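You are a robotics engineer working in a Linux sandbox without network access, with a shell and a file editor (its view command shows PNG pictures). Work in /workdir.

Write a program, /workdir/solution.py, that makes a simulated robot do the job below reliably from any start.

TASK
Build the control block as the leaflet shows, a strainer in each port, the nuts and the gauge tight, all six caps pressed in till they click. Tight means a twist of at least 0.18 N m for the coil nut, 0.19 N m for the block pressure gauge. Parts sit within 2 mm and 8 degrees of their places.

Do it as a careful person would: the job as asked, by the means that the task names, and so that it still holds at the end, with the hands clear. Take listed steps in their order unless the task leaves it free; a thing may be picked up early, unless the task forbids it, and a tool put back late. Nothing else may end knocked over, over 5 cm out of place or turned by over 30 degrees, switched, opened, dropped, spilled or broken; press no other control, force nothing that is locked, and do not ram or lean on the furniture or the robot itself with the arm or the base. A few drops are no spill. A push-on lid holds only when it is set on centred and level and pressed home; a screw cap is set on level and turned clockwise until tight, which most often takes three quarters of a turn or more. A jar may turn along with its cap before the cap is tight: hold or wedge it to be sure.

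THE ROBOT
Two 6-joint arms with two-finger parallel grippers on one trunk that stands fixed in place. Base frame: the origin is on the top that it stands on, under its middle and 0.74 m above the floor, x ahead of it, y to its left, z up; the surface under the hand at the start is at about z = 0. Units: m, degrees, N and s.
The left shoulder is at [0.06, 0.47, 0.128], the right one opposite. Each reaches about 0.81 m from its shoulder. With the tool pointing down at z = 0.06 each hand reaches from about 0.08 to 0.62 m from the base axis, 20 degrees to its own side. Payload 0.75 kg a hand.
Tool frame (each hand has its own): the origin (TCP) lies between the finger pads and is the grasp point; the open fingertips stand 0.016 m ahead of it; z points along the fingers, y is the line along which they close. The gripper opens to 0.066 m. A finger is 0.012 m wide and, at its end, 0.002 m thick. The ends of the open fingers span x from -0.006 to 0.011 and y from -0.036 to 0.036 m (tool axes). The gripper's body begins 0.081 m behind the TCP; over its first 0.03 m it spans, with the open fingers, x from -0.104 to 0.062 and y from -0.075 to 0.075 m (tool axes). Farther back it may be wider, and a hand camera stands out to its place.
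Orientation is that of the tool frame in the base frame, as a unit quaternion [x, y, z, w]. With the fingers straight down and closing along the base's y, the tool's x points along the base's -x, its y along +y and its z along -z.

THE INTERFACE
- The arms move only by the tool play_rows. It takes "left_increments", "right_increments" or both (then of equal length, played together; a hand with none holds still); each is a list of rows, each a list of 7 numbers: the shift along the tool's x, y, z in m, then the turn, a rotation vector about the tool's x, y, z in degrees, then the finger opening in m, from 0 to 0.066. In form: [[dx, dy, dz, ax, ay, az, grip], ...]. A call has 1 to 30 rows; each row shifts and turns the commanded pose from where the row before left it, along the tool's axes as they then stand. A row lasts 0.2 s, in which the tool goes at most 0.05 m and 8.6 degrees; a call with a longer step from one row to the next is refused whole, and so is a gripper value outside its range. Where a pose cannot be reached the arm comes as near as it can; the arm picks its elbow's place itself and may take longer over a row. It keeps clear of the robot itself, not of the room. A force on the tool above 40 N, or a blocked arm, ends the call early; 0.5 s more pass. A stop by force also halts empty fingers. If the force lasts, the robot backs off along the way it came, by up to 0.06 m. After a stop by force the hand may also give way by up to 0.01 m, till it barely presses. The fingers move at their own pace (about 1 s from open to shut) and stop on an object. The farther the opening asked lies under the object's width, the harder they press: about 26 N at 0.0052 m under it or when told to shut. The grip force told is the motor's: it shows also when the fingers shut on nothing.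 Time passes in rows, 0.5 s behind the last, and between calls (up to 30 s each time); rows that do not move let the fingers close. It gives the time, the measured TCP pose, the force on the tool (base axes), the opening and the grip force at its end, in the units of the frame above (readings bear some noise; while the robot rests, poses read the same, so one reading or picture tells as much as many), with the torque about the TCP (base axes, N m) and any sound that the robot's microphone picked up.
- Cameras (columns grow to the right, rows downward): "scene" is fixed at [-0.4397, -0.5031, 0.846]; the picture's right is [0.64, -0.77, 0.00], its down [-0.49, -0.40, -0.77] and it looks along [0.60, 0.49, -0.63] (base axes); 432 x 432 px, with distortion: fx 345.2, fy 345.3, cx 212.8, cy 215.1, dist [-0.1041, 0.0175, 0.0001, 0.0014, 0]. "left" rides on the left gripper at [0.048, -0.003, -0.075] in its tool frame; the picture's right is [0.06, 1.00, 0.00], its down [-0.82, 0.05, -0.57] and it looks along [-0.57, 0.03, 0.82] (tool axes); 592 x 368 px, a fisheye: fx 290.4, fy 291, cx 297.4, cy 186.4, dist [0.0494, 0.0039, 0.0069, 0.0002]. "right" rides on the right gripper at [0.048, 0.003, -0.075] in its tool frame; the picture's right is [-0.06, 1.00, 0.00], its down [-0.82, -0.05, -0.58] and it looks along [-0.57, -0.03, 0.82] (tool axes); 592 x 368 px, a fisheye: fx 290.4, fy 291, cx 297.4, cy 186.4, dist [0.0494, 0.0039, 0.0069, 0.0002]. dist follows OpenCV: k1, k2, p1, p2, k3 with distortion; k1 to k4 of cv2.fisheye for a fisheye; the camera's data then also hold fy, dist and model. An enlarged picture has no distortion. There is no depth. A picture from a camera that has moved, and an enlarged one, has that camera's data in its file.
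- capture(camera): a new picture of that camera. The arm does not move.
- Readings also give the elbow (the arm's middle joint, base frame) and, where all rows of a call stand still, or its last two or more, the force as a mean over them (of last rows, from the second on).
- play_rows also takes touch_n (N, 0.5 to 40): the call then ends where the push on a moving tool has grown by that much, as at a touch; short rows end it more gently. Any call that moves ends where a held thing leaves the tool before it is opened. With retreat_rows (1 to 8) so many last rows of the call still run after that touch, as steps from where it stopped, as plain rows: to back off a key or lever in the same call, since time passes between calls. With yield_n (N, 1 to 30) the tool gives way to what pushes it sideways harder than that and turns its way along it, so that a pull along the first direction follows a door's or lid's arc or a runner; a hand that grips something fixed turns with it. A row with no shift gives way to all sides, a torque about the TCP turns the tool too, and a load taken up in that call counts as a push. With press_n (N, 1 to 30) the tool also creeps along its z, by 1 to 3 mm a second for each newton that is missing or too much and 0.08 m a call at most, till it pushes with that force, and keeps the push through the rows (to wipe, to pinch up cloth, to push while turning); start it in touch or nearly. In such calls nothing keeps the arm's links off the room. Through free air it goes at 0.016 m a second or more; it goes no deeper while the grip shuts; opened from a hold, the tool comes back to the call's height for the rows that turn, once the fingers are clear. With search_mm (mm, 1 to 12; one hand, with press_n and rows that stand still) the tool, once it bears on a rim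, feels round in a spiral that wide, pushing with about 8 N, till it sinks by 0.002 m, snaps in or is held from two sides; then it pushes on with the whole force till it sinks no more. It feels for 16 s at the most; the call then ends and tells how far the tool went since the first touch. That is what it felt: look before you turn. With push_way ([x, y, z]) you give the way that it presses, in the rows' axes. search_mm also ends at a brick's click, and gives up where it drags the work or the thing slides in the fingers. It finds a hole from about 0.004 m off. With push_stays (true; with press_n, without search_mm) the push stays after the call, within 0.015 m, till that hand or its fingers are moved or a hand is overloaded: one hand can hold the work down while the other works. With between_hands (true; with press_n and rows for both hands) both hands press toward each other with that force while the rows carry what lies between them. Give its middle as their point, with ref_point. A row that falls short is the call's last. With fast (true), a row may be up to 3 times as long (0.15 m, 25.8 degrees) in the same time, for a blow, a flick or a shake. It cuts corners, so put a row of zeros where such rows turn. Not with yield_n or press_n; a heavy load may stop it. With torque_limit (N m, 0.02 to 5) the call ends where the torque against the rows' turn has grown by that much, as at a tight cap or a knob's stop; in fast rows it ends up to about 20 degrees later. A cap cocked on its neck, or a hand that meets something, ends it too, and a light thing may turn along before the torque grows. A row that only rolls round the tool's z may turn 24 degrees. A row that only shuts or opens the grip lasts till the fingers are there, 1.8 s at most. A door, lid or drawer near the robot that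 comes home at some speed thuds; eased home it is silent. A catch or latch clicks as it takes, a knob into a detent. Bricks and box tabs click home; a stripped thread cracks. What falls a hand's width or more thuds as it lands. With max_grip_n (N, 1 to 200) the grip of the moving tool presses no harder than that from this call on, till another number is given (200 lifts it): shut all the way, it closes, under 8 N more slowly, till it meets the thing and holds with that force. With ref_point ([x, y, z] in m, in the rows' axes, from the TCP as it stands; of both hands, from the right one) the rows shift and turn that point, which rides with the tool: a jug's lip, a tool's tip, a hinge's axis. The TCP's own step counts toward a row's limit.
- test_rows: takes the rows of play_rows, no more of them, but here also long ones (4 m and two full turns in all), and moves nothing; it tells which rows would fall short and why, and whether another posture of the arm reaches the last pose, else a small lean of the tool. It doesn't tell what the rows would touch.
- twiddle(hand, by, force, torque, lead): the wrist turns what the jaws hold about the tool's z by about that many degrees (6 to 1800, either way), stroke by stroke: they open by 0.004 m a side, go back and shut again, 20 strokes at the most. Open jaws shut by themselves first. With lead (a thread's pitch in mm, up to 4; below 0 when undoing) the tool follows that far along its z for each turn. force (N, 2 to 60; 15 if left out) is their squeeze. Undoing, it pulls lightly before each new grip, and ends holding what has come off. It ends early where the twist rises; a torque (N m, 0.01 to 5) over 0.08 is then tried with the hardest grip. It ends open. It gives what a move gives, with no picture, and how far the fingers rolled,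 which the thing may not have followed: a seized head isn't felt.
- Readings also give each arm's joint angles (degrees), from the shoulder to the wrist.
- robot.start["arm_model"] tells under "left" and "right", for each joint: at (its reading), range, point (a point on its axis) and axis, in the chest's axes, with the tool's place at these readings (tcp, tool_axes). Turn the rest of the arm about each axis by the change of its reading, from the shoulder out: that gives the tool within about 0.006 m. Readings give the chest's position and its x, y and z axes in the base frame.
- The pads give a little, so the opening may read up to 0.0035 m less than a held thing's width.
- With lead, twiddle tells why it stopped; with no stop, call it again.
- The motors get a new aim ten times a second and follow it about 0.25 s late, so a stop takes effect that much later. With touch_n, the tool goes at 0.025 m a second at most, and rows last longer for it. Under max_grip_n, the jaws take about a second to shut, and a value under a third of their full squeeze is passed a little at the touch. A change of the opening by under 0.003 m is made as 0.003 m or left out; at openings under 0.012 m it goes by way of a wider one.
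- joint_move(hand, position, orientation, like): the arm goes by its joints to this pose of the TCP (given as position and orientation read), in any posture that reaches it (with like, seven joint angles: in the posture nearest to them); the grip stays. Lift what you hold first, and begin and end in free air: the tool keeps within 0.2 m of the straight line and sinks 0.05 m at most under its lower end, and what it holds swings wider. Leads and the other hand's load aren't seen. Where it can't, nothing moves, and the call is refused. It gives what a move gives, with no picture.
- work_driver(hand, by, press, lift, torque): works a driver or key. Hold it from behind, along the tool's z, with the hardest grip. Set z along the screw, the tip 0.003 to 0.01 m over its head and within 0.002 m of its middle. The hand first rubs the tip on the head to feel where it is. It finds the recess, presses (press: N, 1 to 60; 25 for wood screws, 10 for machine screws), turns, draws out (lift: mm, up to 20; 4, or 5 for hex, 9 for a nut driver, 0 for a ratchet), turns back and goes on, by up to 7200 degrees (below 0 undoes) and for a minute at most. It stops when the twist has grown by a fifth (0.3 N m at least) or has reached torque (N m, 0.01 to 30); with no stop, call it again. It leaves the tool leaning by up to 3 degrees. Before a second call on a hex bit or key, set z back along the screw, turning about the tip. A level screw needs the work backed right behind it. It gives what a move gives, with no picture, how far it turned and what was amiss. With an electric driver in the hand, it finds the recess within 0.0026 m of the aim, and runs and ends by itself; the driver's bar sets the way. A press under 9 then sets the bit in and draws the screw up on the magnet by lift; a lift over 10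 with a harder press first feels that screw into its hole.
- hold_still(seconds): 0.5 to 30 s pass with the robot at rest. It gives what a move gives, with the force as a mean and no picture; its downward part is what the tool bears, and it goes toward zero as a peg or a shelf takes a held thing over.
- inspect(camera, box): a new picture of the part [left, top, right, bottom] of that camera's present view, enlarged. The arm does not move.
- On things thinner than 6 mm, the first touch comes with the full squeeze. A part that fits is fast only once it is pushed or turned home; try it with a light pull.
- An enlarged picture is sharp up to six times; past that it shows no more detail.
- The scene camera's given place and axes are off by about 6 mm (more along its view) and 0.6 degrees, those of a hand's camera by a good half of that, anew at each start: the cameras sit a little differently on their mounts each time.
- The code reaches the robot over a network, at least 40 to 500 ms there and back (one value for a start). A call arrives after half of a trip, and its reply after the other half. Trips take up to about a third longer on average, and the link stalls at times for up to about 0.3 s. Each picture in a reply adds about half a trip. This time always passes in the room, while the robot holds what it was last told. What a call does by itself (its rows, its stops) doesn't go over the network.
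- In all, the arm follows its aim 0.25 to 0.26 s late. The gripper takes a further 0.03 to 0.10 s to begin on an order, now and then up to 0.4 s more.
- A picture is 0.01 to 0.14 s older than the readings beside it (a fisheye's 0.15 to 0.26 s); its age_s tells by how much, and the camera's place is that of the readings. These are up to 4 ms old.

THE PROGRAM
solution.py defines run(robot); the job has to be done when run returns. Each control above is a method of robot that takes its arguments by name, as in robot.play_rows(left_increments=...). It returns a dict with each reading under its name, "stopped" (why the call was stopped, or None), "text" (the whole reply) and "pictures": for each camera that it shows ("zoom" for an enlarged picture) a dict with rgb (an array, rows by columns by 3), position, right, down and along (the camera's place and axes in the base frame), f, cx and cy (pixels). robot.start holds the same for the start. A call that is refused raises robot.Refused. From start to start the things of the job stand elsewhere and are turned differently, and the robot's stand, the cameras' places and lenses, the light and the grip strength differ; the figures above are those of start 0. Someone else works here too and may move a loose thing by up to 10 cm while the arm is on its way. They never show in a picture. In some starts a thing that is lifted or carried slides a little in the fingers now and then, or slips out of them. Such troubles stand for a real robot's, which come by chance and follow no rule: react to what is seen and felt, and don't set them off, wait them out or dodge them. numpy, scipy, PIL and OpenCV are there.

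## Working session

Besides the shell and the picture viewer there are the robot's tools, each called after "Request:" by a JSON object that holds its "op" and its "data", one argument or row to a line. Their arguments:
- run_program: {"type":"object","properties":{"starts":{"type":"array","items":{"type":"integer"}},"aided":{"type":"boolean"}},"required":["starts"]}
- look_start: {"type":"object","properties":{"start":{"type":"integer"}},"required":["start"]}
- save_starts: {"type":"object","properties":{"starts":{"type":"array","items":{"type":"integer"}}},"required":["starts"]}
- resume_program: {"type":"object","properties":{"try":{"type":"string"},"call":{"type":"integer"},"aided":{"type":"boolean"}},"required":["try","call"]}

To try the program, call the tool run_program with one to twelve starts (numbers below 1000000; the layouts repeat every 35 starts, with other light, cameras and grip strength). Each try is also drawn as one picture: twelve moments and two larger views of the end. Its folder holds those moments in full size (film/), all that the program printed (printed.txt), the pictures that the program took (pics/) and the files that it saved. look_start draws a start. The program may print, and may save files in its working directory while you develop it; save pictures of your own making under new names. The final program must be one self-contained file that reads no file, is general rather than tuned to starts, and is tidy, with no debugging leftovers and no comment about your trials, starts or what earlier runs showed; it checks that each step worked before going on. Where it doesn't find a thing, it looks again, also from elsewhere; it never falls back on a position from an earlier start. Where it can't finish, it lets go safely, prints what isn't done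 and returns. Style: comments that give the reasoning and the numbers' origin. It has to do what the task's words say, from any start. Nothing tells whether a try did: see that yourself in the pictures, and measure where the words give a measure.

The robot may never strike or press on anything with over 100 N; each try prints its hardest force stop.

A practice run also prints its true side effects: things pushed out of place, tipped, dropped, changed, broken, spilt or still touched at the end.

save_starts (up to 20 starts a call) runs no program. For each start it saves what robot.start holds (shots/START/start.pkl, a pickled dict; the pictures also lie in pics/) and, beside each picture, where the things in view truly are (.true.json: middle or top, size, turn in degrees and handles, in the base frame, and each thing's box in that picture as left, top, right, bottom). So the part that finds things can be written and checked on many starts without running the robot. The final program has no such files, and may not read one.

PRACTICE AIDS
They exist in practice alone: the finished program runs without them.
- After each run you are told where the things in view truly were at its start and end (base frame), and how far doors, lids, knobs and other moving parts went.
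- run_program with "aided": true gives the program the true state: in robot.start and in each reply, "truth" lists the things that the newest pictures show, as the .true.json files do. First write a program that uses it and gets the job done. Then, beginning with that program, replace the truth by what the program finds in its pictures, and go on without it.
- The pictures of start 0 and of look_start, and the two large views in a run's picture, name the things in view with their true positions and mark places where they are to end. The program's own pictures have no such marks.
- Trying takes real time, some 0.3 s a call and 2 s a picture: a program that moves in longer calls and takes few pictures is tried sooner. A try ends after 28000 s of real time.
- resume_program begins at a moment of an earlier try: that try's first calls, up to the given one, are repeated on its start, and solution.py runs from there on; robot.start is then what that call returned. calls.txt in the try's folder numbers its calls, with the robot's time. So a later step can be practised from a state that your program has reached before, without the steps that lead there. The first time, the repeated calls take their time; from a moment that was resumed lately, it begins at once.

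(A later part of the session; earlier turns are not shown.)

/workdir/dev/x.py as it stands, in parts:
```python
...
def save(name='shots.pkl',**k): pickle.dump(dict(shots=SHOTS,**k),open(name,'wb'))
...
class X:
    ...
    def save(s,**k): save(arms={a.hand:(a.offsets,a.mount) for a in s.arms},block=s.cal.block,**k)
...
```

Request:
{"op": "run_program", "data": {
  "starts": [78,80,81,82,83,85,86,87,88,89,90,91],
  "aided": false
}}

```text
start 78: the program ran to its end; ended at 1471 s after 801 calls; force stops 0; side effects: none; picture: runs/045_start78/film.png
truly, at the start (base frame, m): coil spacer middle [0.29, 0.455, 0.005], turned 7.0 degrees; valve coil middle [0.277, 0.344, 0.022], turned 21.0 degrees; port strainer middle [0.31, -0.412, 0.011], turned 114.0 degrees; coil spacer middle [0.124, 0.31, 0.005], turned 25.0 degrees; valve coil middle [0.392, 0.214, 0.022], turned 140.0 degrees; port strainer middle [0.183, -0.303, 0.011], turned 100.0 degrees; coil spacer middle [0.344, 0.302, 0.005], turned -161.0 degrees; valve coil middle [0.411, 0.433, 0.022], turned -146.0 degrees; port strainer middle [0.131, -0.304, 0.011], turned 79.0 degrees; coil nut middle [0.188, 0.345, 0.007], turned 179.0 degrees; terminal cap middle [0.402, -0.135, 0.01], turned -80.0 degrees; block port cap middle [0.214, -0.454, 0.012], turned 28.0 degrees; coil nut middle [0.485, 0.286, 0.007], turned -116.0 degrees; terminal cap middle [0.284, -0.248, 0.01], turned -96.0 degrees; block port cap middle [0.199, 0.076, 0.012], turned 163.0 degrees; coil nut middle [0.214, 0.237, 0.007], turned 53.0 degrees
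truly, at the end (base frame, m): coil spacer middle [0.345, 0.05, 0.07], turned -42.0 degrees; valve coil middle [0.333, 0.05, 0.096], turned -90.0 degrees; port strainer middle [0.284, 0.082, 0.036], turned -140.0 degrees; coil spacer middle [0.345, -0.015, 0.07], turned -155.0 degrees; valve coil middle [0.334, 0.115, 0.096], turned -90.0 degrees; port strainer middle [0.284, 0.017, 0.036], turned -93.0 degrees; coil spacer middle [0.345, 0.115, 0.07], turned -52.0 degrees; valve coil middle [0.334, -0.015, 0.096], turned -90.0 degrees; port strainer middle [0.284, -0.047, 0.036], turned 144.0 degrees; coil nut middle [0.399, -0.106, 0.007], turned -98.0 degrees; terminal cap middle [0.402, -0.135, 0.01], turned -80.0 degrees; block port cap middle [0.284, 0.017, 0.061], turned -29.0 degrees; coil nut middle [0.345, 0.05, 0.125], turned -17.0 degrees; terminal cap middle [0.284, -0.248, 0.01], turned -96.0 degrees; block port cap middle [0.284, 0.082, 0.061], turned 93.0 degrees; coil nut middle [0.345, 0.115, 0.125], turned -1.0 degrees
spacer: the spacer is not as it was seen before
nut: the fingers did not shut on the nut as they should
nut: the fingers did not shut on the nut as they should
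nut: the fingers did not shut on the nut as they should
nut: it is no longer in its place
nut: no grip gets one to its place
nut: no grip gets one to its place
nut: no grip gets one to its place
nut: no grip gets one to its place
nut: no grip gets one to its place
nut: no grip gets one to its place
nut: no grip gets one to its place
nut: no grip gets one to its place
nut: no grip gets one to its place
nut: no grip gets one to its place
nut: no grip gets one to its place
not done: 1 of 3 nut(s)
not done: 3 of 3 terminal cap(s)

start 80: the program ran to its end; ended at 1676 s after 1052 calls; force stops 0; side effects: none; picture: runs/045_start80/film.png
truly, at the start (base frame, m): coil spacer middle [0.084, 0.25, 0.005], turned -91.0 degrees; valve coil middle [0.351, 0.229, 0.022], turned 166.0 degrees; port strainer middle [0.261, -0.388, 0.011], turned -123.0 degrees; coil spacer middle [0.143, 0.021, 0.005], turned 158.0 degrees; valve coil middle [0.44, 0.395, 0.022], turned -85.0 degrees; port strainer middle [-0.002, -0.352, 0.011], turned 57.0 degrees; coil spacer middle [0.401, 0.119, 0.005], turned -120.0 degrees; valve coil middle [0.225, 0.054, 0.022], turned 153.0 degrees; port strainer middle [0.106, -0.35, 0.011], turned 62.0 degrees; coil nut middle [0.38, 0.308, 0.007], turned 42.0 degrees; block port cap middle [0.358, -0.203, 0.012], turned -99.0 degrees; coil nut middle [0.402, 0.051, 0.007], turned 2.0 degrees; terminal cap middle [0.24, -0.058, 0.01], turned -30.0 degrees; block port cap middle [0.241, -0.112, 0.012], turned 53.0 degrees; coil nut middle [0.154, 0.333, 0.007], turned -29.0 degrees; terminal cap middle [0.132, -0.042, 0.01], turned -139.0 degrees
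truly, at the end (base frame, m): coil spacer middle [0.345, 0.065, 0.07], turned -152.0 degrees; valve coil middle [0.333, 0.065, 0.096], turned -91.0 degrees; coil spacer middle [0.345, -0.065, 0.07], turned -61.0 degrees; valve coil middle [0.333, 0.001, 0.096], turned -91.0 degrees; coil spacer middle [0.344, 0.0, 0.07], turned 49.0 degrees; valve coil middle [0.334, -0.065, 0.096], turned -90.0 degrees; coil nut middle [0.345, 0.065, 0.125], turned 1.0 degrees; terminal cap middle [0.313, 0.001, 0.106], turned 147.0 degrees; block port cap middle [0.284, -0.033, 0.061], turned -119.0 degrees; coil nut middle [0.345, -0.065, 0.125], turned 110.0 degrees; terminal cap middle [0.314, -0.064, 0.106], turned -6.0 degrees; block port cap middle [0.284, -0.098, 0.061], turned 103.0 degrees; coil nut middle [0.345, 0.0, 0.125], turned -166.0 degrees; terminal cap middle [0.313, 0.065, 0.106], turned 179.0 degrees; block port cap middle [0.284, 0.032, 0.061], turned 86.0 degrees; block pressure gauge middle [0.345, -0.132, 0.069], turned 65.0 degrees
nut: the fingers did not shut on the nut as they should
nut: the nut is not as it was seen before

start 81: the program ran to its end; ended at 1607 s after 905 calls; force stops 0; side effects: none; picture: runs/045_start81/film.png
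truly, at the start (base frame, m): coil spacer middle [0.219, -0.013, 0.005], turned -171.0 degrees; valve coil middle [0.408, 0.09, 0.022], turned 175.0 degrees; port strainer middle [0.406, -0.073, 0.011], turned 119.0 degrees; coil spacer middle [0.39, 0.384, 0.005], turned -126.0 degrees; valve coil middle [0.355, 0.268, 0.022], turned -86.0 degrees; port strainer middle [0.121, -0.329, 0.011], turned -141.0 degrees; coil spacer middle [0.369, 0.455, 0.005], turned 76.0 degrees; valve coil middle [0.22, 0.292, 0.022], turned 147.0 degrees; port strainer middle [0.173, 0.076, 0.011], turned -34.0 degrees; coil nut middle [0.287, 0.256, 0.007], turned -61.0 degrees; terminal cap middle [0.438, -0.236, 0.01], turned 118.0 degrees; block port cap middle [0.104, 0.054, 0.012], turned -142.0 degrees; coil nut middle [0.242, 0.13, 0.007], turned 33.0 degrees; terminal cap middle [0.23, -0.226, 0.01], turned -106.0 degrees; block port cap middle [0.212, -0.112, 0.012], turned 175.0 degrees; coil nut middle [0.27, 0.398, 0.007], turned -87.0 degrees
truly, at the end (base frame, m): coil spacer middle [0.345, 0.1, 0.07], turned -162.0 degrees; valve coil middle [0.334, 0.035, 0.096], turned -90.0 degrees; port strainer middle [0.284, 0.002, 0.036], turned 155.0 degrees; coil spacer middle [0.346, 0.035, 0.07], turned -86.0 degrees; valve coil middle [0.333, 0.101, 0.096], turned -90.0 degrees; port strainer middle [0.284, 0.068, 0.036], turned 90.0 degrees; coil spacer middle [0.345, 0.165, 0.07], turned -52.0 degrees; valve coil middle [0.334, 0.166, 0.096], turned -90.0 degrees; port strainer middle [0.284, 0.133, 0.036], turned -89.0 degrees; coil nut middle [0.345, 0.165, 0.125], turned 46.0 degrees; terminal cap middle [0.314, 0.035, 0.106], turned 8.0 degrees; block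 port cap middle [0.284, 0.133, 0.061], turned 78.0 degrees; coil nut middle [0.345, 0.035, 0.125], turned 163.0 degrees; terminal cap middle [0.313, 0.101, 0.106], turned 12.0 degrees; block port cap middle [0.284, 0.003, 0.061], turned 47.0 degrees; coil nut middle [0.345, 0.1, 0.125], turned 162.0 degrees

start 82: the program ran to its end; ended at 1934 s after 903 calls; force stops 0; side effects: none; picture: runs/045_start82/film.png
truly, at the start (base frame, m): coil spacer middle [0.26, 0.384, 0.005], turned 38.0 degrees; valve coil middle [0.073, 0.164, 0.022], turned 84.0 degrees; port strainer middle [0.223, -0.071, 0.011], turned 75.0 degrees; coil spacer middle [0.145, 0.296, 0.005], turned 64.0 degrees; valve coil middle [0.114, 0.053, 0.022], turned -64.0 degrees; port strainer middle [0.199, 0.1, 0.011], turned -66.0 degrees; coil spacer middle [0.238, 0.284, 0.005], turned -92.0 degrees; valve coil middle [0.354, 0.464, 0.022], turned 48.0 degrees; port strainer middle [0.532, -0.298, 0.011], turned -96.0 degrees; coil nut middle [0.321, 0.25, 0.007], turned -143.0 degrees; terminal cap middle [0.184, -0.206, 0.01], turned -180.0 degrees; block port cap middle [0.443, 0.101, 0.012], turned -27.0 degrees; coil nut middle [0.336, 0.303, 0.007], turned 15.0 degrees; terminal cap middle [0.234, -0.218, 0.01], turned 105.0 degrees; block port cap middle [0.139, -0.228, 0.012], turned -109.0 degrees; coil nut middle [0.173, 0.217, 0.007], turned 3.0 degrees
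truly, at the end (base frame, m): coil spacer middle [0.345, 0.035, 0.07], turned 78.0 degrees; valve coil middle [0.333, 0.165, 0.096], turned -90.0 degrees; port strainer middle [0.284, 0.132, 0.036], turned -9.0 degrees; coil spacer middle [0.345, 0.1, 0.07], turned 4.0 degrees; valve coil middle [0.333, 0.036, 0.096], turned -91.0 degrees; port strainer middle [0.284, 0.068, 0.036], turned 36.0 degrees; coil spacer middle [0.345, 0.165, 0.07], turned -132.0 degrees; valve coil middle [0.334, 0.1, 0.096], turned -90.0 degrees; port strainer middle [0.284, 0.003, 0.036], turned 146.0 degrees; coil nut middle [0.345, 0.035, 0.125], turned -26.0 degrees; terminal cap middle [0.314, 0.1, 0.106], turned 19.0 degrees; block port cap middle [0.284, 0.068, 0.061], turned 113.0 degrees; coil nut middle [0.345, 0.1, 0.125], turned 173.0 degrees; terminal cap middle [0.313, 0.165, 0.106], turned 11.0 degrees; block port cap middle [0.284, 0.002, 0.061], turned -29.0 degrees; coil nut middle [0.345, 0.165, 0.125], turned 82.0 degrees

start 83: the program ran to its end; ended at 1740 s after 964 calls; force stops 0; side effects: none; picture: runs/045_start83/film.png
truly, at the start (base frame, m): coil spacer middle [0.139, 0.102, 0.005], turned -82.0 degrees; valve coil middle [0.147, 0.255, 0.022], turned -74.0 degrees; port strainer middle [0.122, -0.126, 0.011], turned -20.0 degrees; coil spacer middle [0.051, 0.323, 0.005], turned -61.0 degrees; valve coil middle [0.306, 0.296, 0.022], turned 117.0 degrees; port strainer middle [0.4, 0.098, 0.011], turned -122.0 degrees; coil spacer middle [0.452, 0.441, 0.005], turned 164.0 degrees; valve coil middle [0.137, 0.332, 0.022], turned 165.0 degrees; port strainer middle [0.228, -0.398, 0.011], turned -51.0 degrees;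 coil nut middle [0.273, 0.43, 0.007], turned 5.0 degrees; terminal cap middle [0.195, -0.146, 0.009], turned -172.0 degrees; block port cap middle [0.191, -0.069, 0.012], turned 97.0 degrees; coil nut middle [0.374, 0.205, 0.007], turned -99.0 degrees; terminal cap middle [0.177, -0.02, 0.01], turned 20.0 degrees; block port cap middle [0.384, 0.006, 0.012], turned -167.0 degrees; coil nut middle [0.016, 0.144, 0.007], turned 169.0 degrees
truly, at the end (base frame, m): coil spacer middle [0.295, 0.115, 0.07], turned 159.0 degrees; valve coil middle [0.284, 0.115, 0.096], turned -90.0 degrees; port strainer middle [0.234, -0.048, 0.036], turned -157.0 degrees; coil spacer middle [0.295, -0.015, 0.07], turned -121.0 degrees; valve coil middle [0.284, 0.05, 0.096], turned -90.0 degrees; port strainer middle [0.234, 0.082, 0.036], turned -11.0 degrees; coil spacer middle [0.295, 0.05, 0.07], turned -176.0 degrees; valve coil middle [0.284, -0.015, 0.096], turned -90.0 degrees; coil nut middle [0.295, -0.015, 0.125], turned 47.0 degrees; terminal cap middle [0.264, 0.115, 0.106], turned -32.0 degrees; block port cap middle [0.234, 0.017, 0.061], turned -53.0 degrees; coil nut middle [0.295, 0.115, 0.125], turned -176.0 degrees; terminal cap middle [0.264, 0.05, 0.106], turned 11.0 degrees; block port cap middle [0.234, 0.082, 0.061], turned 154.0 degrees; coil nut middle [0.295, 0.05, 0.125], turned 97.0 degrees; terminal cap middle [0.264, -0.015, 0.106], turned 44.0 degrees
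spacer: the spacer is not as it was seen before
spacer: the spacer is not as it was seen before

start 85: the program ran to its end; ended at 1501 s after 938 calls; force stops 0; side effects: none; picture: runs/045_start85/film.png
truly, at the start (base frame, m): coil spacer middle [0.084, 0.236, 0.005], turned 27.0 degrees; valve coil middle [0.303, 0.389, 0.022], turned 34.0 degrees; port strainer middle [0.139, -0.319, 0.011], turned 179.0 degrees; coil spacer middle [0.424, 0.14, 0.005], turned 2.0 degrees; valve coil middle [0.46, 0.386, 0.022], turned 136.0 degrees; port strainer middle [0.242, 0.003, 0.011], turned -88.0 degrees; coil spacer middle [0.484, 0.514, 0.005], turned -158.0 degrees; valve coil middle [0.218, 0.544, 0.022], turned -73.0 degrees; port strainer middle [0.195, -0.245, 0.011], turned 0.0 degrees; coil nut middle [0.423, 0.302, 0.007], turned -49.0 degrees; terminal cap middle [0.197, 0.058, 0.01], turned -76.0 degrees; block port cap middle [0.404, -0.074, 0.012], turned 154.0 degrees; coil nut middle [0.32, 0.318, 0.007], turned -20.0 degrees; terminal cap middle [0.075, 0.016, 0.01], turned 161.0 degrees; block port cap middle [0.448, -0.187, 0.012], turned -36.0 degrees; coil nut middle [0.259, 0.459, 0.007], turned 178.0 degrees
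truly, at the end (base frame, m): valve coil middle [0.334, 0.165, 0.096], turned -90.0 degrees; coil spacer middle [0.345, 0.1, 0.07], turned -48.0 degrees; valve coil middle [0.334, 0.1, 0.096], turned -90.0 degrees; port strainer middle [0.284, 0.132, 0.036], turned -56.0 degrees; coil spacer middle [0.345, 0.165, 0.07], turned -177.0 degrees; valve coil middle [0.333, 0.035, 0.096], turned -90.0 degrees; coil nut middle [0.345, 0.165, 0.125], turned 28.0 degrees; terminal cap middle [0.313, 0.035, 0.106], turned -6.0 degrees; block port cap middle [0.284, 0.067, 0.061], turned 34.0 degrees; coil nut middle [0.345, 0.035, 0.125], turned 95.0 degrees; terminal cap middle [0.314, 0.1, 0.106], turned -100.0 degrees; block port cap middle [0.284, 0.002, 0.061], turned -167.0 degrees; coil nut middle [0.345, 0.1, 0.125], turned 145.0 degrees; terminal cap middle [0.314, 0.166, 0.106], turned -16.0 degrees; block port cap middle [0.284, 0.132, 0.061], turned -1.0 degrees; block pressure gauge middle [0.345, -0.032, 0.069], turned 115.0 degrees

start 86: the program ran to its end; ended at 2077 s after 1118 calls; force stops 0; side effects: none; picture: runs/045_start86/film.png
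truly, at the start (base frame, m): coil spacer middle [0.217, -0.057, 0.005], turned -59.0 degrees; valve coil middle [0.171, 0.115, 0.022], turned -126.0 degrees; port strainer middle [0.412, -0.075, 0.011], turned -117.0 degrees; coil spacer middle [0.301, 0.199, 0.005], turned 34.0 degrees; valve coil middle [0.207, 0.279, 0.022], turned -48.0 degrees; port strainer middle [0.294, -0.199, 0.011], turned -122.0 degrees; coil spacer middle [0.495, 0.279, 0.005], turned 161.0 degrees; valve coil middle [0.383, 0.205, 0.022], turned 85.0 degrees; port strainer middle [0.159, -0.323, 0.011], turned 70.0 degrees; coil nut middle [0.422, 0.033, 0.007], turned -136.0 degrees; terminal cap middle [0.276, -0.423, 0.01], turned 8.0 degrees; block port cap middle [0.283, -0.377, 0.012], turned -17.0 degrees; coil nut middle [0.175, 0.187, 0.007], turned 11.0 degrees; terminal cap middle [0.227, -0.477, 0.01], turned -17.0 degrees; coil nut middle [0.289, 0.37, 0.007], turned -154.0 degrees; terminal cap middle [0.123, -0.073, 0.01], turned -9.0 degrees
truly, at the end (base frame, m): coil spacer middle [0.345, -0.065, 0.07], turned 142.0 degrees; valve coil middle [0.334, -0.066, 0.096], turned -90.0 degrees; port strainer middle [0.284, -0.098, 0.036], turned -11.0 degrees; coil spacer middle [0.345, 0.0, 0.07], turned -15.0 degrees; valve coil middle [0.334, 0.0, 0.096], turned -90.0 degrees; port strainer middle [0.284, 0.033, 0.036], turned -165.0 degrees; valve coil middle [0.334, 0.065, 0.096], turned -90.0 degrees; coil nut middle [0.345, -0.065, 0.125], turned -25.0 degrees; terminal cap middle [0.314, 0.065, 0.106], turned -9.0 degrees; block port cap middle [0.284, -0.098, 0.061], turned 83.0 degrees; coil nut middle [0.345, 0.065, 0.125], turned -26.0 degrees; terminal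 cap middle [0.314, 0.0, 0.106], turned -170.0 degrees; block port cap middle [0.284, -0.033, 0.061], turned 96.0 degrees; coil nut middle [0.345, 0.0, 0.125], turned -125.0 degrees; terminal cap middle [0.314, -0.066, 0.106], turned -11.0 degrees; block port cap middle [0.284, 0.032, 0.061], turned -121.0 degrees
port cap: the port cap has slid in the fingers
coil: stopped in row 9 (right hand): the held thing left the tool; the commanded pose is now the measured one
coil: stopped in row 8 (right hand): the held thing left the tool; the commanded pose is now the measured one
coil: the coil is not as it was seen before

start 87: the program ran to its end; ended at 1797 s after 1094 calls; force stops 0; side effects: none; picture: runs/045_start87/film.png
truly, at the start (base frame, m): coil spacer middle [0.213, 0.261, 0.005], turned 68.0 degrees; valve coil middle [0.333, 0.378, 0.022], turned -41.0 degrees; port strainer middle [0.237, 0.151, 0.011], turned 85.0 degrees; coil spacer middle [0.313, 0.536, 0.005], turned 106.0 degrees; valve coil middle [0.417, 0.281, 0.022], turned -110.0 degrees; port strainer middle [0.212, -0.243, 0.011], turned -20.0 degrees; coil spacer middle [0.511, 0.459, 0.005], turned -65.0 degrees; valve coil middle [0.267, 0.458, 0.022], turned 87.0 degrees; port strainer middle [0.235, 0.081, 0.011], turned -53.0 degrees; coil nut middle [0.097, 0.049, 0.007], turned -125.0 degrees; terminal cap middle [0.1, -0.005, 0.01], turned 5.0 degrees; block port cap middle [0.436, 0.107, 0.012], turned -180.0 degrees; coil nut middle [0.145, 0.248, 0.007], turned -149.0 degrees; terminal cap middle [0.259, -0.125, 0.01], turned 57.0 degrees; block port cap middle [0.167, -0.034, 0.012], turned 27.0 degrees; coil nut middle [0.284, 0.309, 0.007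], turned -103.0 degrees
truly, at the end (base frame, m): coil spacer middle [0.345, 0.035, 0.07], turned -143.0 degrees; valve coil middle [0.334, 0.1, 0.096], turned -90.0 degrees; port strainer middle [0.284, 0.068, 0.036], turned 89.0 degrees; coil spacer middle [0.345, 0.1, 0.07], turned 45.0 degrees; valve coil middle [0.334, 0.165, 0.096], turned -90.0 degrees; port strainer middle [0.284, 0.002, 0.036], turned -151.0 degrees; coil spacer middle [0.345, 0.165, 0.07], turned -156.0 degrees; valve coil middle [0.333, 0.035, 0.096], turned -90.0 degrees; port strainer middle [0.284, 0.133, 0.036], turned 103.0 degrees; coil nut middle [0.345, 0.1, 0.125], turned -7.0 degrees; terminal cap middle [0.313, 0.035, 0.106], turned -36.0 degrees; block port cap middle [0.284, 0.068, 0.061], turned -121.0 degrees; coil nut middle [0.345, 0.165, 0.125], turned -123.0 degrees; terminal cap middle [0.314, 0.1, 0.106], turned 15.0 degrees; block port cap middle [0.284, 0.133, 0.061], turned -5.0 degrees; coil nut middle [0.345, 0.035, 0.125], turned 6.0 degrees
port cap: the port cap is not as it was seen before
port cap: the port cap is not as it was seen before
port cap: the port cap is not as it was seen before

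start 88: the program ran to its end; ended at 1779 s after 1031 calls; force stops 0; side effects: none; picture: runs/045_start88/film.png
truly, at the start (base frame, m): coil spacer middle [0.266, 0.245, 0.005], turned -66.0 degrees; valve coil middle [0.188, 0.098, 0.022], turned -38.0 degrees; port strainer middle [0.44, 0.045, 0.011], turned 64.0 degrees; coil spacer middle [0.455, 0.45, 0.005], turned -117.0 degrees; valve coil middle [0.246, 0.359, 0.022], turned -18.0 degrees; port strainer middle [0.427, 0.087, 0.011], turned -23.0 degrees; coil spacer middle [0.443, 0.209, 0.005], turned -158.0 degrees; valve coil middle [0.361, 0.487, 0.022], turned -102.0 degrees; port strainer middle [0.03, -0.123, 0.011], turned 149.0 degrees; coil nut middle [0.359, 0.222, 0.007], turned 106.0 degrees; terminal cap middle [0.406, -0.105, 0.01], turned 167.0 degrees; block port cap middle [0.234, -0.331, 0.012], turned -113.0 degrees; coil nut middle [0.39, 0.312, 0.007], turned 0.0 degrees; terminal cap middle [0.433, -0.219, 0.01], turned 140.0 degrees; block port cap middle [0.137, -0.013, 0.012], turned -83.0 degrees; coil nut middle [0.314, 0.363, 0.007], turned 172.0 degrees
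truly, at the end (base frame, m): coil spacer middle [0.345, 0.05, 0.07], turned -57.0 degrees; valve coil middle [0.333, -0.015, 0.096], turned -90.0 degrees; port strainer middle [0.284, 0.018, 0.036], turned -70.0 degrees; coil spacer middle [0.345, -0.015, 0.07], turned -157.0 degrees; valve coil middle [0.334, 0.115, 0.096], turned -90.0 degrees; port strainer middle [0.284, 0.082, 0.036], turned 15.0 degrees; coil spacer middle [0.345, 0.115, 0.07], turned 152.0 degrees; valve coil middle [0.333, 0.05, 0.096], turned -90.0 degrees; coil nut middle [0.345, 0.05, 0.125], turned 179.0 degrees; terminal cap middle [0.313, -0.015, 0.106], turned -75.0 degrees; block port cap middle [0.284, 0.018, 0.061], turned -22.0 degrees; coil nut middle [0.345, 0.115, 0.125], turned -28.0 degrees; terminal cap middle [0.313, 0.051, 0.106], turned -168.0 degrees; block port cap middle [0.284, 0.083, 0.061], turned -62.0 degrees; coil nut middle [0.345, -0.015, 0.125], turned 165.0 degrees; terminal cap middle [0.314, 0.115, 0.106], turned -18.0 degrees
coil: the coil has slid in the fingers
terminal cap: the terminal cap is not as it was seen before

start 89: the program ran to its end; ended at 1725 s after 973 calls; force stops 0; side effects: none; picture: runs/045_start89/film.png
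truly, at the start (base frame, m): coil spacer middle [0.337, 0.164, 0.005], turned 38.0 degrees; valve coil middle [0.424, -0.016, 0.022], turned 1.0 degrees; port strainer middle [0.306, -0.351, 0.011], turned 99.0 degrees; coil spacer middle [0.449, 0.187, 0.005], turned 73.0 degrees; valve coil middle [0.304, 0.251, 0.022], turned 146.0 degrees; port strainer middle [0.526, -0.398, 0.011], turned 14.0 degrees; valve coil middle [0.22, 0.449, 0.022], turned 16.0 degrees; port strainer middle [0.131, -0.224, 0.011], turned -17.0 degrees; coil nut middle [0.437, 0.106, 0.007], turned -39.0 degrees; terminal cap middle [0.198, -0.025, 0.01], turned -31.0 degrees; block port cap middle [0.075, -0.214, 0.012], turned 122.0 degrees; coil nut middle [0.224, 0.335, 0.007], turned -1.0 degrees; terminal cap middle [0.229, -0.096, 0.01], turned -5.0 degrees; block port cap middle [0.138, -0.039, 0.012], turned 103.0 degrees; coil nut middle [0.074, 0.053, 0.007], turned 94.0 degrees; terminal cap middle [0.453, -0.291, 0.01], turned -63.0 degrees
truly, at the end (base frame, m): coil spacer middle [0.345, 0.065, 0.07], turned -42.0 degrees; valve coil middle [0.333, -0.065, 0.096], turned -89.0 degrees; port strainer middle [0.284, -0.033, 0.036], turned -117.0 degrees; coil spacer middle [0.345, -0.065, 0.07], turned 93.0 degrees; valve coil middle [0.334, 0.0, 0.096], turned -90.0 degrees; port strainer middle [0.284, 0.032, 0.036], turned -46.0 degrees; valve coil middle [0.333, 0.065, 0.096], turned -91.0 degrees; port strainer middle [0.284, -0.097, 0.036], turned 13.0 degrees; coil nut middle [0.345, 0.065, 0.125], turned -1.0 degrees; terminal cap middle [0.314, -0.001, 0.106], turned 166.0 degrees; block port cap middle [0.284, -0.098, 0.061], turned 63.0 degrees; coil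 nut middle [0.345, 0.0, 0.125], turned -144.0 degrees; terminal cap middle [0.313, -0.065, 0.106], turned -117.0 degrees; block port cap middle [0.284, -0.033, 0.061], turned 72.0 degrees; coil nut middle [0.345, -0.065, 0.125], turned 23.0 degrees; terminal cap middle [0.313, 0.066, 0.106], turned 178.0 degrees

start 90: the program ran to its end; ended at 1709 s after 1009 calls; force stops 0; side effects: none; picture: runs/045_start90/film.png
truly, at the start (base frame, m): coil spacer middle [0.082, 0.22, 0.005], turned 160.0 degrees; valve coil middle [0.413, -0.031, 0.022], turned 22.0 degrees; port strainer middle [0.433, -0.148, 0.011], turned 123.0 degrees; coil spacer middle [0.281, 0.164, 0.005], turned 56.0 degrees; valve coil middle [0.216, 0.151, 0.022], turned -152.0 degrees; port strainer middle [0.219, -0.113, 0.011], turned -2.0 degrees; coil spacer middle [0.405, 0.098, 0.005], turned -6.0 degrees; valve coil middle [0.174, 0.261, 0.022], turned -3.0 degrees; port strainer middle [0.144, -0.36, 0.011], turned 70.0 degrees; coil nut middle [0.205, 0.002, 0.007], turned -92.0 degrees; terminal cap middle [0.137, -0.137, 0.01], turned 164.0 degrees; block port cap middle [0.143, -0.285, 0.012], turned -167.0 degrees; coil nut middle [0.221, -0.042, 0.007], turned 179.0 degrees; terminal cap middle [0.479, -0.41, 0.01], turned 139.0 degrees; block port cap middle [0.289, -0.434, 0.012], turned 41.0 degrees; coil nut middle [0.195, 0.369, 0.007], turned -97.0 degrees
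truly, at the end (base frame, m): coil spacer middle [0.345, 0.065, 0.07], turned -10.0 degrees; valve coil middle [0.334, -0.065, 0.096], turned -90.0 degrees; port strainer middle [0.284, -0.032, 0.036], turned -67.0 degrees; coil spacer middle [0.345, 0.0, 0.07], turned 156.0 degrees; valve coil middle [0.334, 0.065, 0.096], turned -91.0 degrees; port strainer middle [0.284, 0.033, 0.036], turned -163.0 degrees; coil spacer middle [0.345, -0.065, 0.07], turned 154.0 degrees; valve coil middle [0.334, 0.0, 0.096], turned -90.0 degrees; coil nut middle [0.345, -0.065, 0.125], turned -56.0 degrees; terminal cap middle [0.314, -0.065, 0.106], turned -134.0 degrees; block port cap middle [0.284, -0.033, 0.061], turned -167.0 degrees; coil nut middle [0.345, 0.065, 0.125], turned -152.0 degrees; terminal cap middle [0.314, 0.065, 0.106], turned -118.0 degrees; block port cap middle [0.284, 0.032, 0.061], turned -177.0 degrees; coil nut middle [0.345, 0.0, 0.125], turned 170.0 degrees; terminal cap middle [0.314, 0.0, 0.106], turned 12.0 degrees
port cap: the fingers did not shut on the port cap as they should
port cap: the port cap is not as it was seen before

start 91: the program ran to its end; ended at 2041 s after 1031 calls; force stops 0; side effects: none; picture: runs/045_start91/film.png
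truly, at the start (base frame, m): coil spacer middle [0.231, -0.085, 0.005], turned -159.0 degrees; valve coil middle [0.485, 0.288, 0.022], turned 170.0 degrees; port strainer middle [0.227, -0.222, 0.011], turned 29.0 degrees; coil spacer middle [0.15, -0.075, 0.005], turned -92.0 degrees; valve coil middle [0.011, 0.176, 0.022], turned 33.0 degrees; port strainer middle [0.179, -0.284, 0.011], turned -40.0 degrees; coil spacer middle [0.266, 0.174, 0.005], turned -15.0 degrees; valve coil middle [0.495, 0.389, 0.022], turned 32.0 degrees; port strainer middle [0.212, -0.35, 0.011], turned 38.0 degrees; coil nut middle [0.418, 0.158, 0.007], turned 127.0 degrees; terminal cap middle [0.19, -0.403, 0.01], turned 89.0 degrees; block port cap middle [0.114, -0.221, 0.012], turned 61.0 degrees; coil nut middle [0.366, 0.329, 0.007], turned 120.0 degrees; terminal cap middle [0.285, -0.231, 0.01], turned 170.0 degrees; block port cap middle [0.214, -0.019, 0.012], turned -119.0 degrees; coil nut middle [0.157, 0.231, 0.007], turned 56.0 degrees
truly, at the end (base frame, m): coil spacer middle [0.345, 0.0, 0.07], turned -149.0 degrees; valve coil middle [0.334, 0.065, 0.096], turned -90.0 degrees; port strainer middle [0.284, -0.033, 0.036], turned -24.0 degrees; coil spacer middle [0.345, -0.065, 0.07], turned 27.0 degrees; valve coil middle [0.334, -0.065, 0.096], turned -90.0 degrees; port strainer middle [0.284, 0.032, 0.036], turned -103.0 degrees; coil spacer middle [0.346, 0.065, 0.07], turned -155.0 degrees; valve coil middle [0.333, 0.001, 0.096], turned -91.0 degrees; port strainer middle [0.284, -0.098, 0.036], turned -22.0 degrees; coil nut middle [0.345, 0.065, 0.125], turned 32.0 degrees; terminal cap middle [0.314, -0.065, 0.106], turned -160.0 degrees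; block port cap middle [0.284, -0.033, 0.061], turned -19.0 degrees; coil nut middle [0.345, -0.065, 0.125], turned 29.0 degrees; terminal cap middle [0.313, 0.001, 0.106], turned 170.0 degrees; block port cap middle [0.284, 0.032, 0.061], turned 177.0 degrees; coil nut middle [0.345, 0.0, 0.125], turned -96.0 degrees
```

```bash
cd /workdir && cmp solution.py tmp/solution_v11.py && echo same; ls runs/045_start78/pics/*.png | sed 's/.*\///' | sort -n | tail -45 | tr '\n' ' '; echo; awk '$1>=690' runs/045_start78/calls.txt | awk '{printf "%s:%s:%s ", $1,$2,substr($4,1,4)}'; python3 - <<'E'
import glob
from PIL import Image, ImageDraw
S=[78,80,81,82,83,85,86,87,88,89,90,91]
sheet=Image.new('RGB',(4*400,3*300))
for i,s in enumerate(S):
    f=sorted(glob.glob(f'runs/045_start{s}/film/*.png'))[-1]
    im=Image.open(f).convert('RGB')
    w,h=im.size
    im=im.crop((int(w*.2),int(h*.2),int(w*.84),int(h*.78))).resize((400,300),Image.LANCZOS)
    ImageDraw.Draw(im).text((4,4),str(s),fill=(255,255,0))
    sheet.paste(im,((i%4)*400,(i//4)*300))
sheet.save('tmp/ends045.png')
E
```

```text
same
464_zoom.png 466_zoom.png 475_zoom.png 478_zoom.png 488_zoom.png 490_zoom.png 505_zoom.png 507_zoom.png 526_zoom.png 528_zoom.png 541_zoom.png 543_zoom.png 550_zoom.png 638_zoom.png 640_zoom.png 642_zoom.png 654_zoom.png 656_zoom.png 664_zoom.png 731_zoom.png 734_zoom.png 736_zoom.png 744_zoom.png 746_zoom.png 756_zoom.png 806_zoom.png 809_zoom.png 811_zoom.png 813_zoom.png 815_zoom.png 817_zoom.png 819_zoom.png 821_zoom.png 823_zoom.png 825_zoom.png 828_zoom.png 831_zoom.png 834_zoom.png 837_zoom.png 840_zoom.png 843_zoom.png 846_zoom.png 849_zoom.png 852_zoom.png 856_zoom.png 
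690:1266.3:insp 691:1272.7:play 692:1273.0:insp 693:1274.3:play 694:1275.4:join 695:1276.4:join 696:1277.6:join 697:1278.6:join 698:1279.6:join 699:1281.4:play 700:1282.5:play 701:1284.5:play 702:1284.8:insp 703:1289.8:play 704:1294.3:play 705:1296.1:play 706:1297.1:join 707:1300.1:play 708:1301.2:join 709:1302.2:join 710:1303.2:join 711:1304.2:play 712:1305.4:play 713:1312.2:play 714:1313.3:play 715:1314.3:join 716:1318.3:play 717:1319.3:join 718:1320.3:join 719:1321.3:join 720:1322.3:join 721:1323.4:join 722:1324.4:play 723:1325.7:play 724:1327.2:play 725:1328.4:play 726:1335.2:play 727:1337.5:play 728:1339.3:play 729:1340.3:join 730:1343.4:play 731:1344.5:join 732:1345.5:play 733:1346.8:play 734:1348.0:play 735:1350.0:play 736:1356.9:play 737:1359.2:play 738:1361.0:play 739:1362.1:join 740:1365.1:play 741:1366.1:join 742:1367.1:join 743:1368.1:join 744:1369.2:join 745:1370.2:join 746:1371.1:play 747:1372.5:play 748:1373.7:play 749:1374.9:play 750:1381.6:play 751:1381.9:insp 752:1384.8:play 753:1385.1:insp 754:1389.3:play 755:1389.6:insp 756:1395.2:play 757:1395.5:insp 758:1399.7:play 759:1400.0:insp 760:1403.1:play 761:1403.4:insp 762:1407.0:play 763:1407.3:insp 764:1413.2:play 765:1413.4:insp 766:1416.2:play 767:1416.5:insp 768:1419.3:play 769:1419.5:insp 770:1421.6:play 771:1423.5:play 772:1423.8:insp 773:1425.9:play 774:1427.7:play 775:1428.0:insp 776:1430.2:play 777:1432.0:play 778:1432.3:insp 779:1434.5:play 780:1436.3:play 781:1436.6:insp 782:1439.0:play 783:1440.7:play 784:1441.0:insp 785:1443.2:play 786:1445.0:play 787:1445.3:insp 788:1447.5:play 789:1449.2:play 790:1449.5:insp 791:1451.7:play 792:1453.5:play 793:1453.7:insp 794:1456.0:play 795:1457.7:play 796:1458.0:insp 797:1460.1:play 798:1461.9:play 799:1462.2:insp 800:1464.4:play 801:1471.0:play 
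```

View /workdir/tmp/ends045.png

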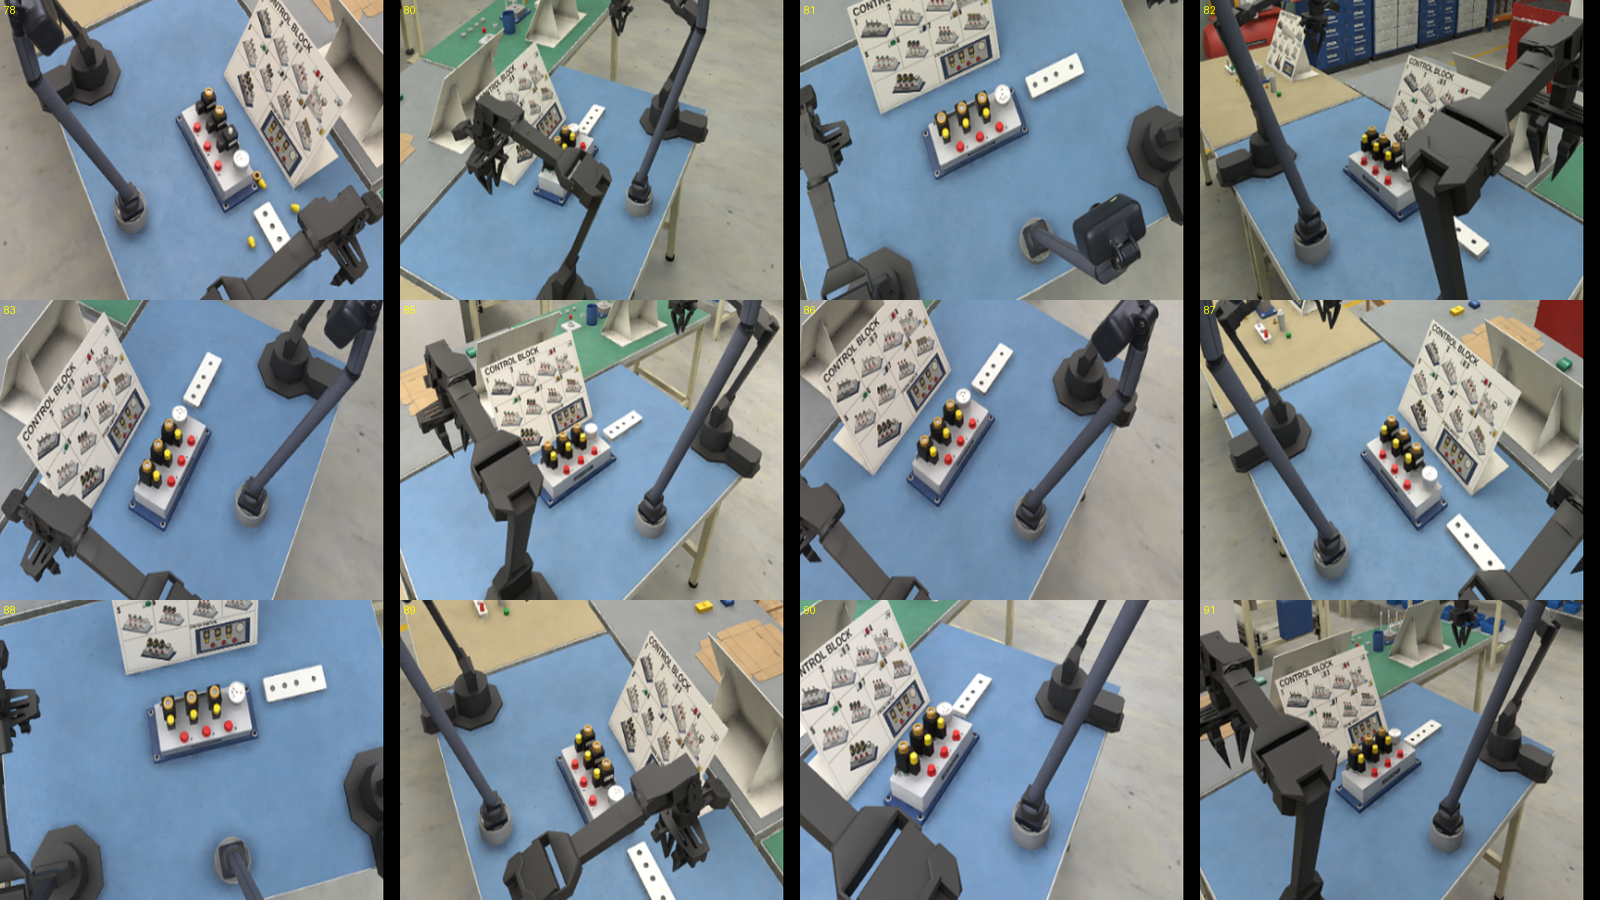

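```bash
cd /workdir && python3 - <<'E'
from PIL import Image, ImageDraw
N=[734,736,744,746,756,806,809,819,821,823,825,828]
sheet=Image.new('RGB',(4*380,3*380))
for i,n in enumerate(N):
    im=Image.open(f'runs/045_start78/pics/{n}_zoom.png').convert('RGB').resize((380,380),Image.LANCZOS)
    ImageDraw.Draw(im).text((4,4),str(n),fill=(255,0,0))
    sheet.paste(im,((i%4)*380,(i//4)*380))
sheet.save('tmp/s78.png')
E
sed -n '/def reconsider/,/def update/p' solution.py; ls runs/045_start78/film
```

```text
    def reconsider(self, part):
        """Forgets a part and what lies next to it, and looks there anew."""
        view = self.look_anew(part.middle, 0.22, [])
        for other in self.loose:
            other.weight *= norm(other.middle - part.middle) > 0.06
        self.loose.remove(part)
        if view:
            self.update(view)

    def update(self, view):
00_0s.png
01_43s.png
02_88s.png
03_142s.png
04_241s.png
05_341s.png
06_520s.png
07_736s.png
08_958s.png
09_1122s.png
10_1314s.png
11_1471s.png
```

View /workdir/tmp/s78.png

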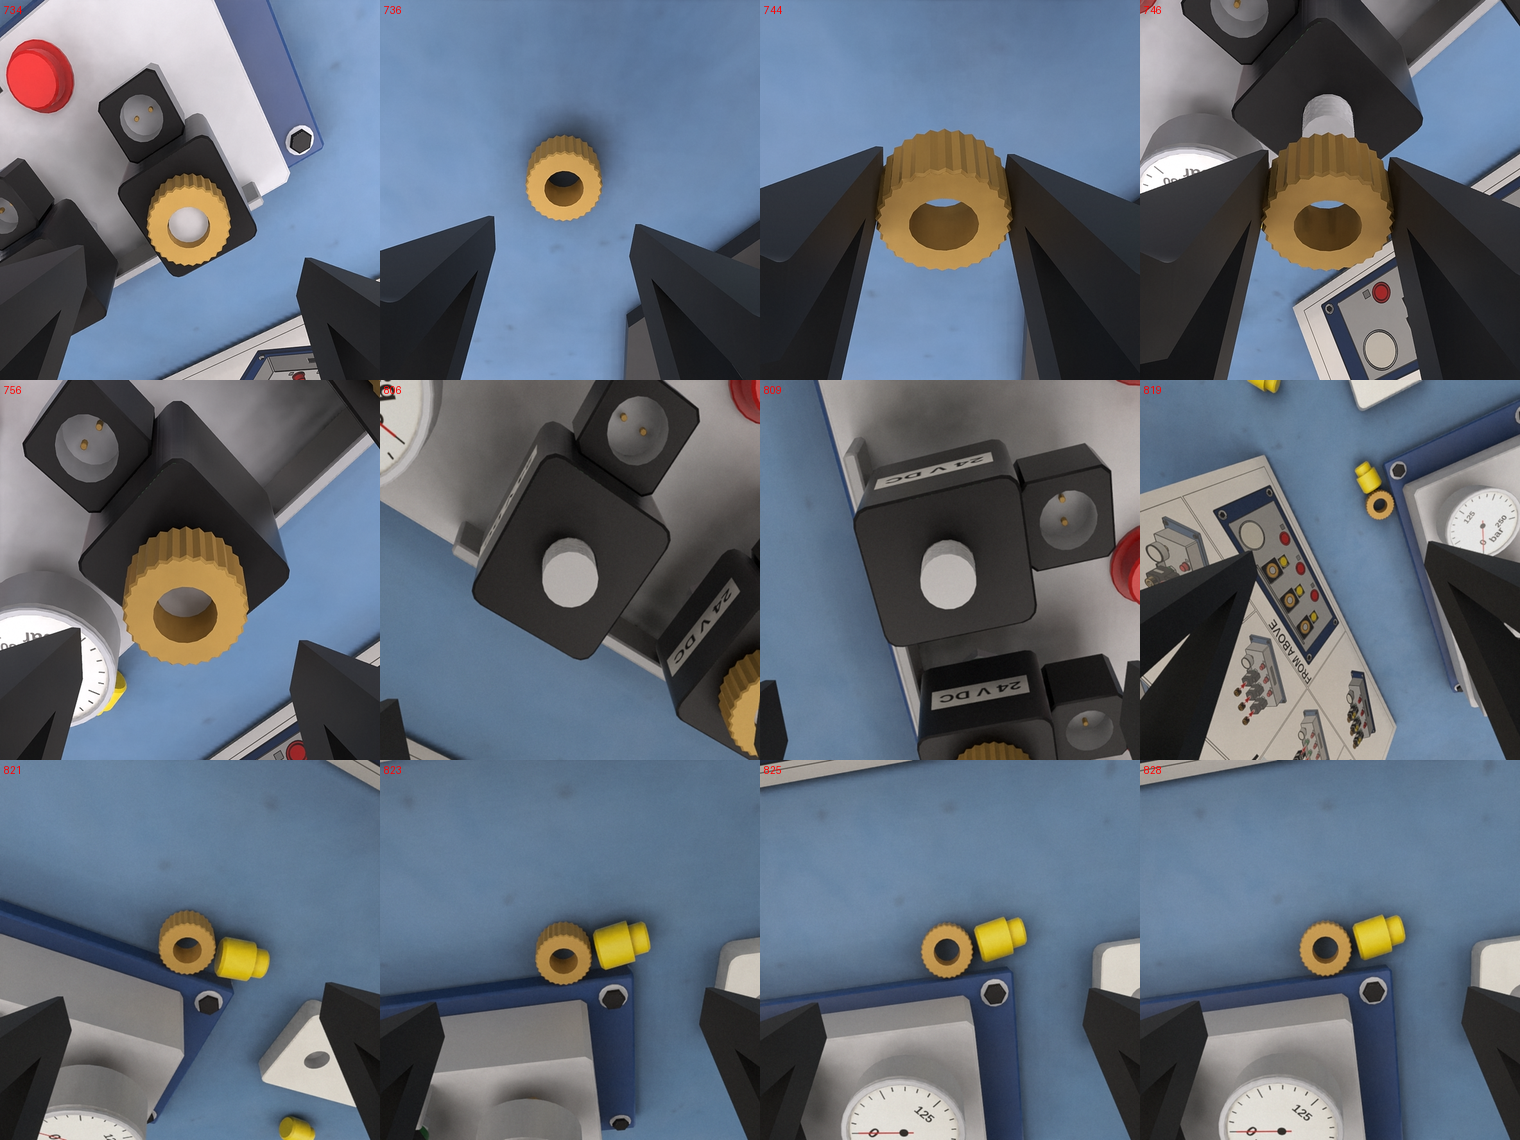

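```bash
cd /workdir && python3 - <<'E'
import glob,re
from PIL import Image, ImageDraw
sheet=Image.new('RGB',(3*480,2*300))
for j,s in enumerate((82,89)):
    fs=sorted(glob.glob(f'runs/045_start{s}/film/*.png'))[-4:-1]
    for i,f in enumerate(fs):
        im=Image.open(f).convert('RGB'); w,h=im.size
        im=im.crop((int(w*.3),int(h*.3),int(w*.8),int(h*.8))).resize((480,300),Image.LANCZOS)
        ImageDraw.Draw(im).text((4,4),f'{s} {f.split("/")[-1]}',fill=(255,255,0))
        sheet.paste(im,(i*480,j*300))
sheet.save('tmp/g.png')
E
cmp solution.py runs/045_start91/solution.py && echo "solution.py is the tested file"; python3 dev/lint.py solution.py; python3 -m py_compile solution.py && echo compiles; grep -niE "#.*(trial|earlier run|start [0-9]|debug|todo)|open\(|truth" solution.py
```

```text
solution.py is the tested file
compiles
```

View /workdir/tmp/g.png

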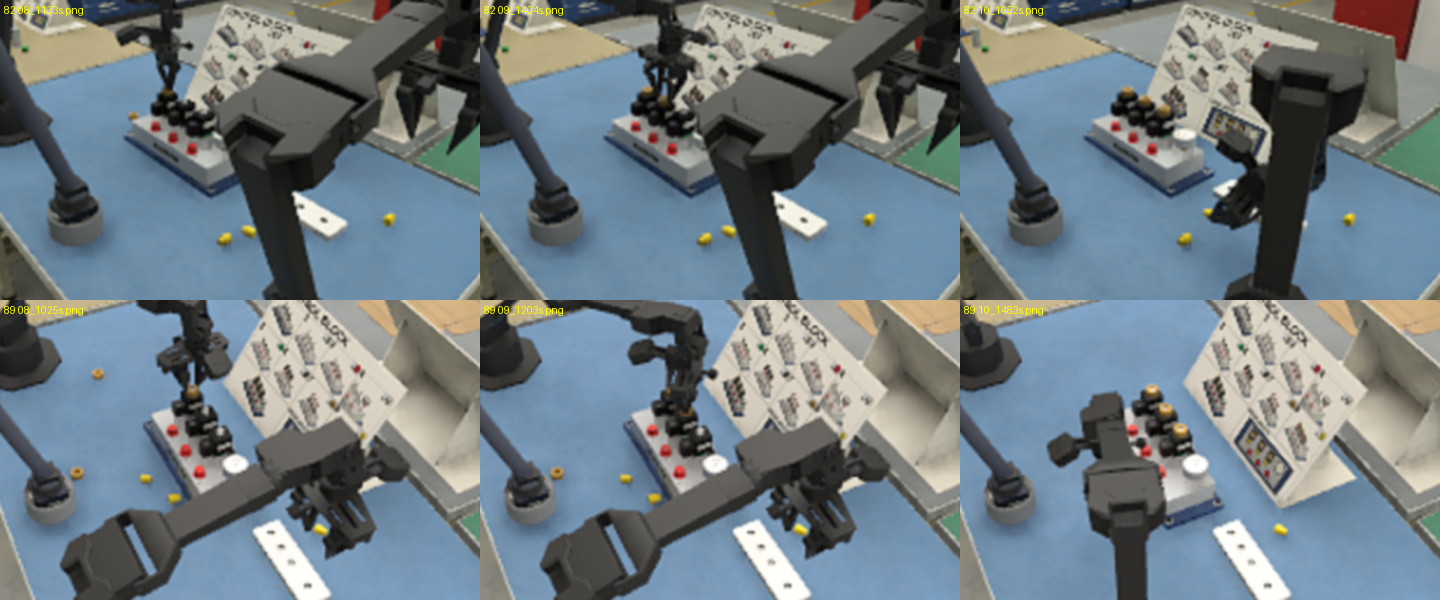

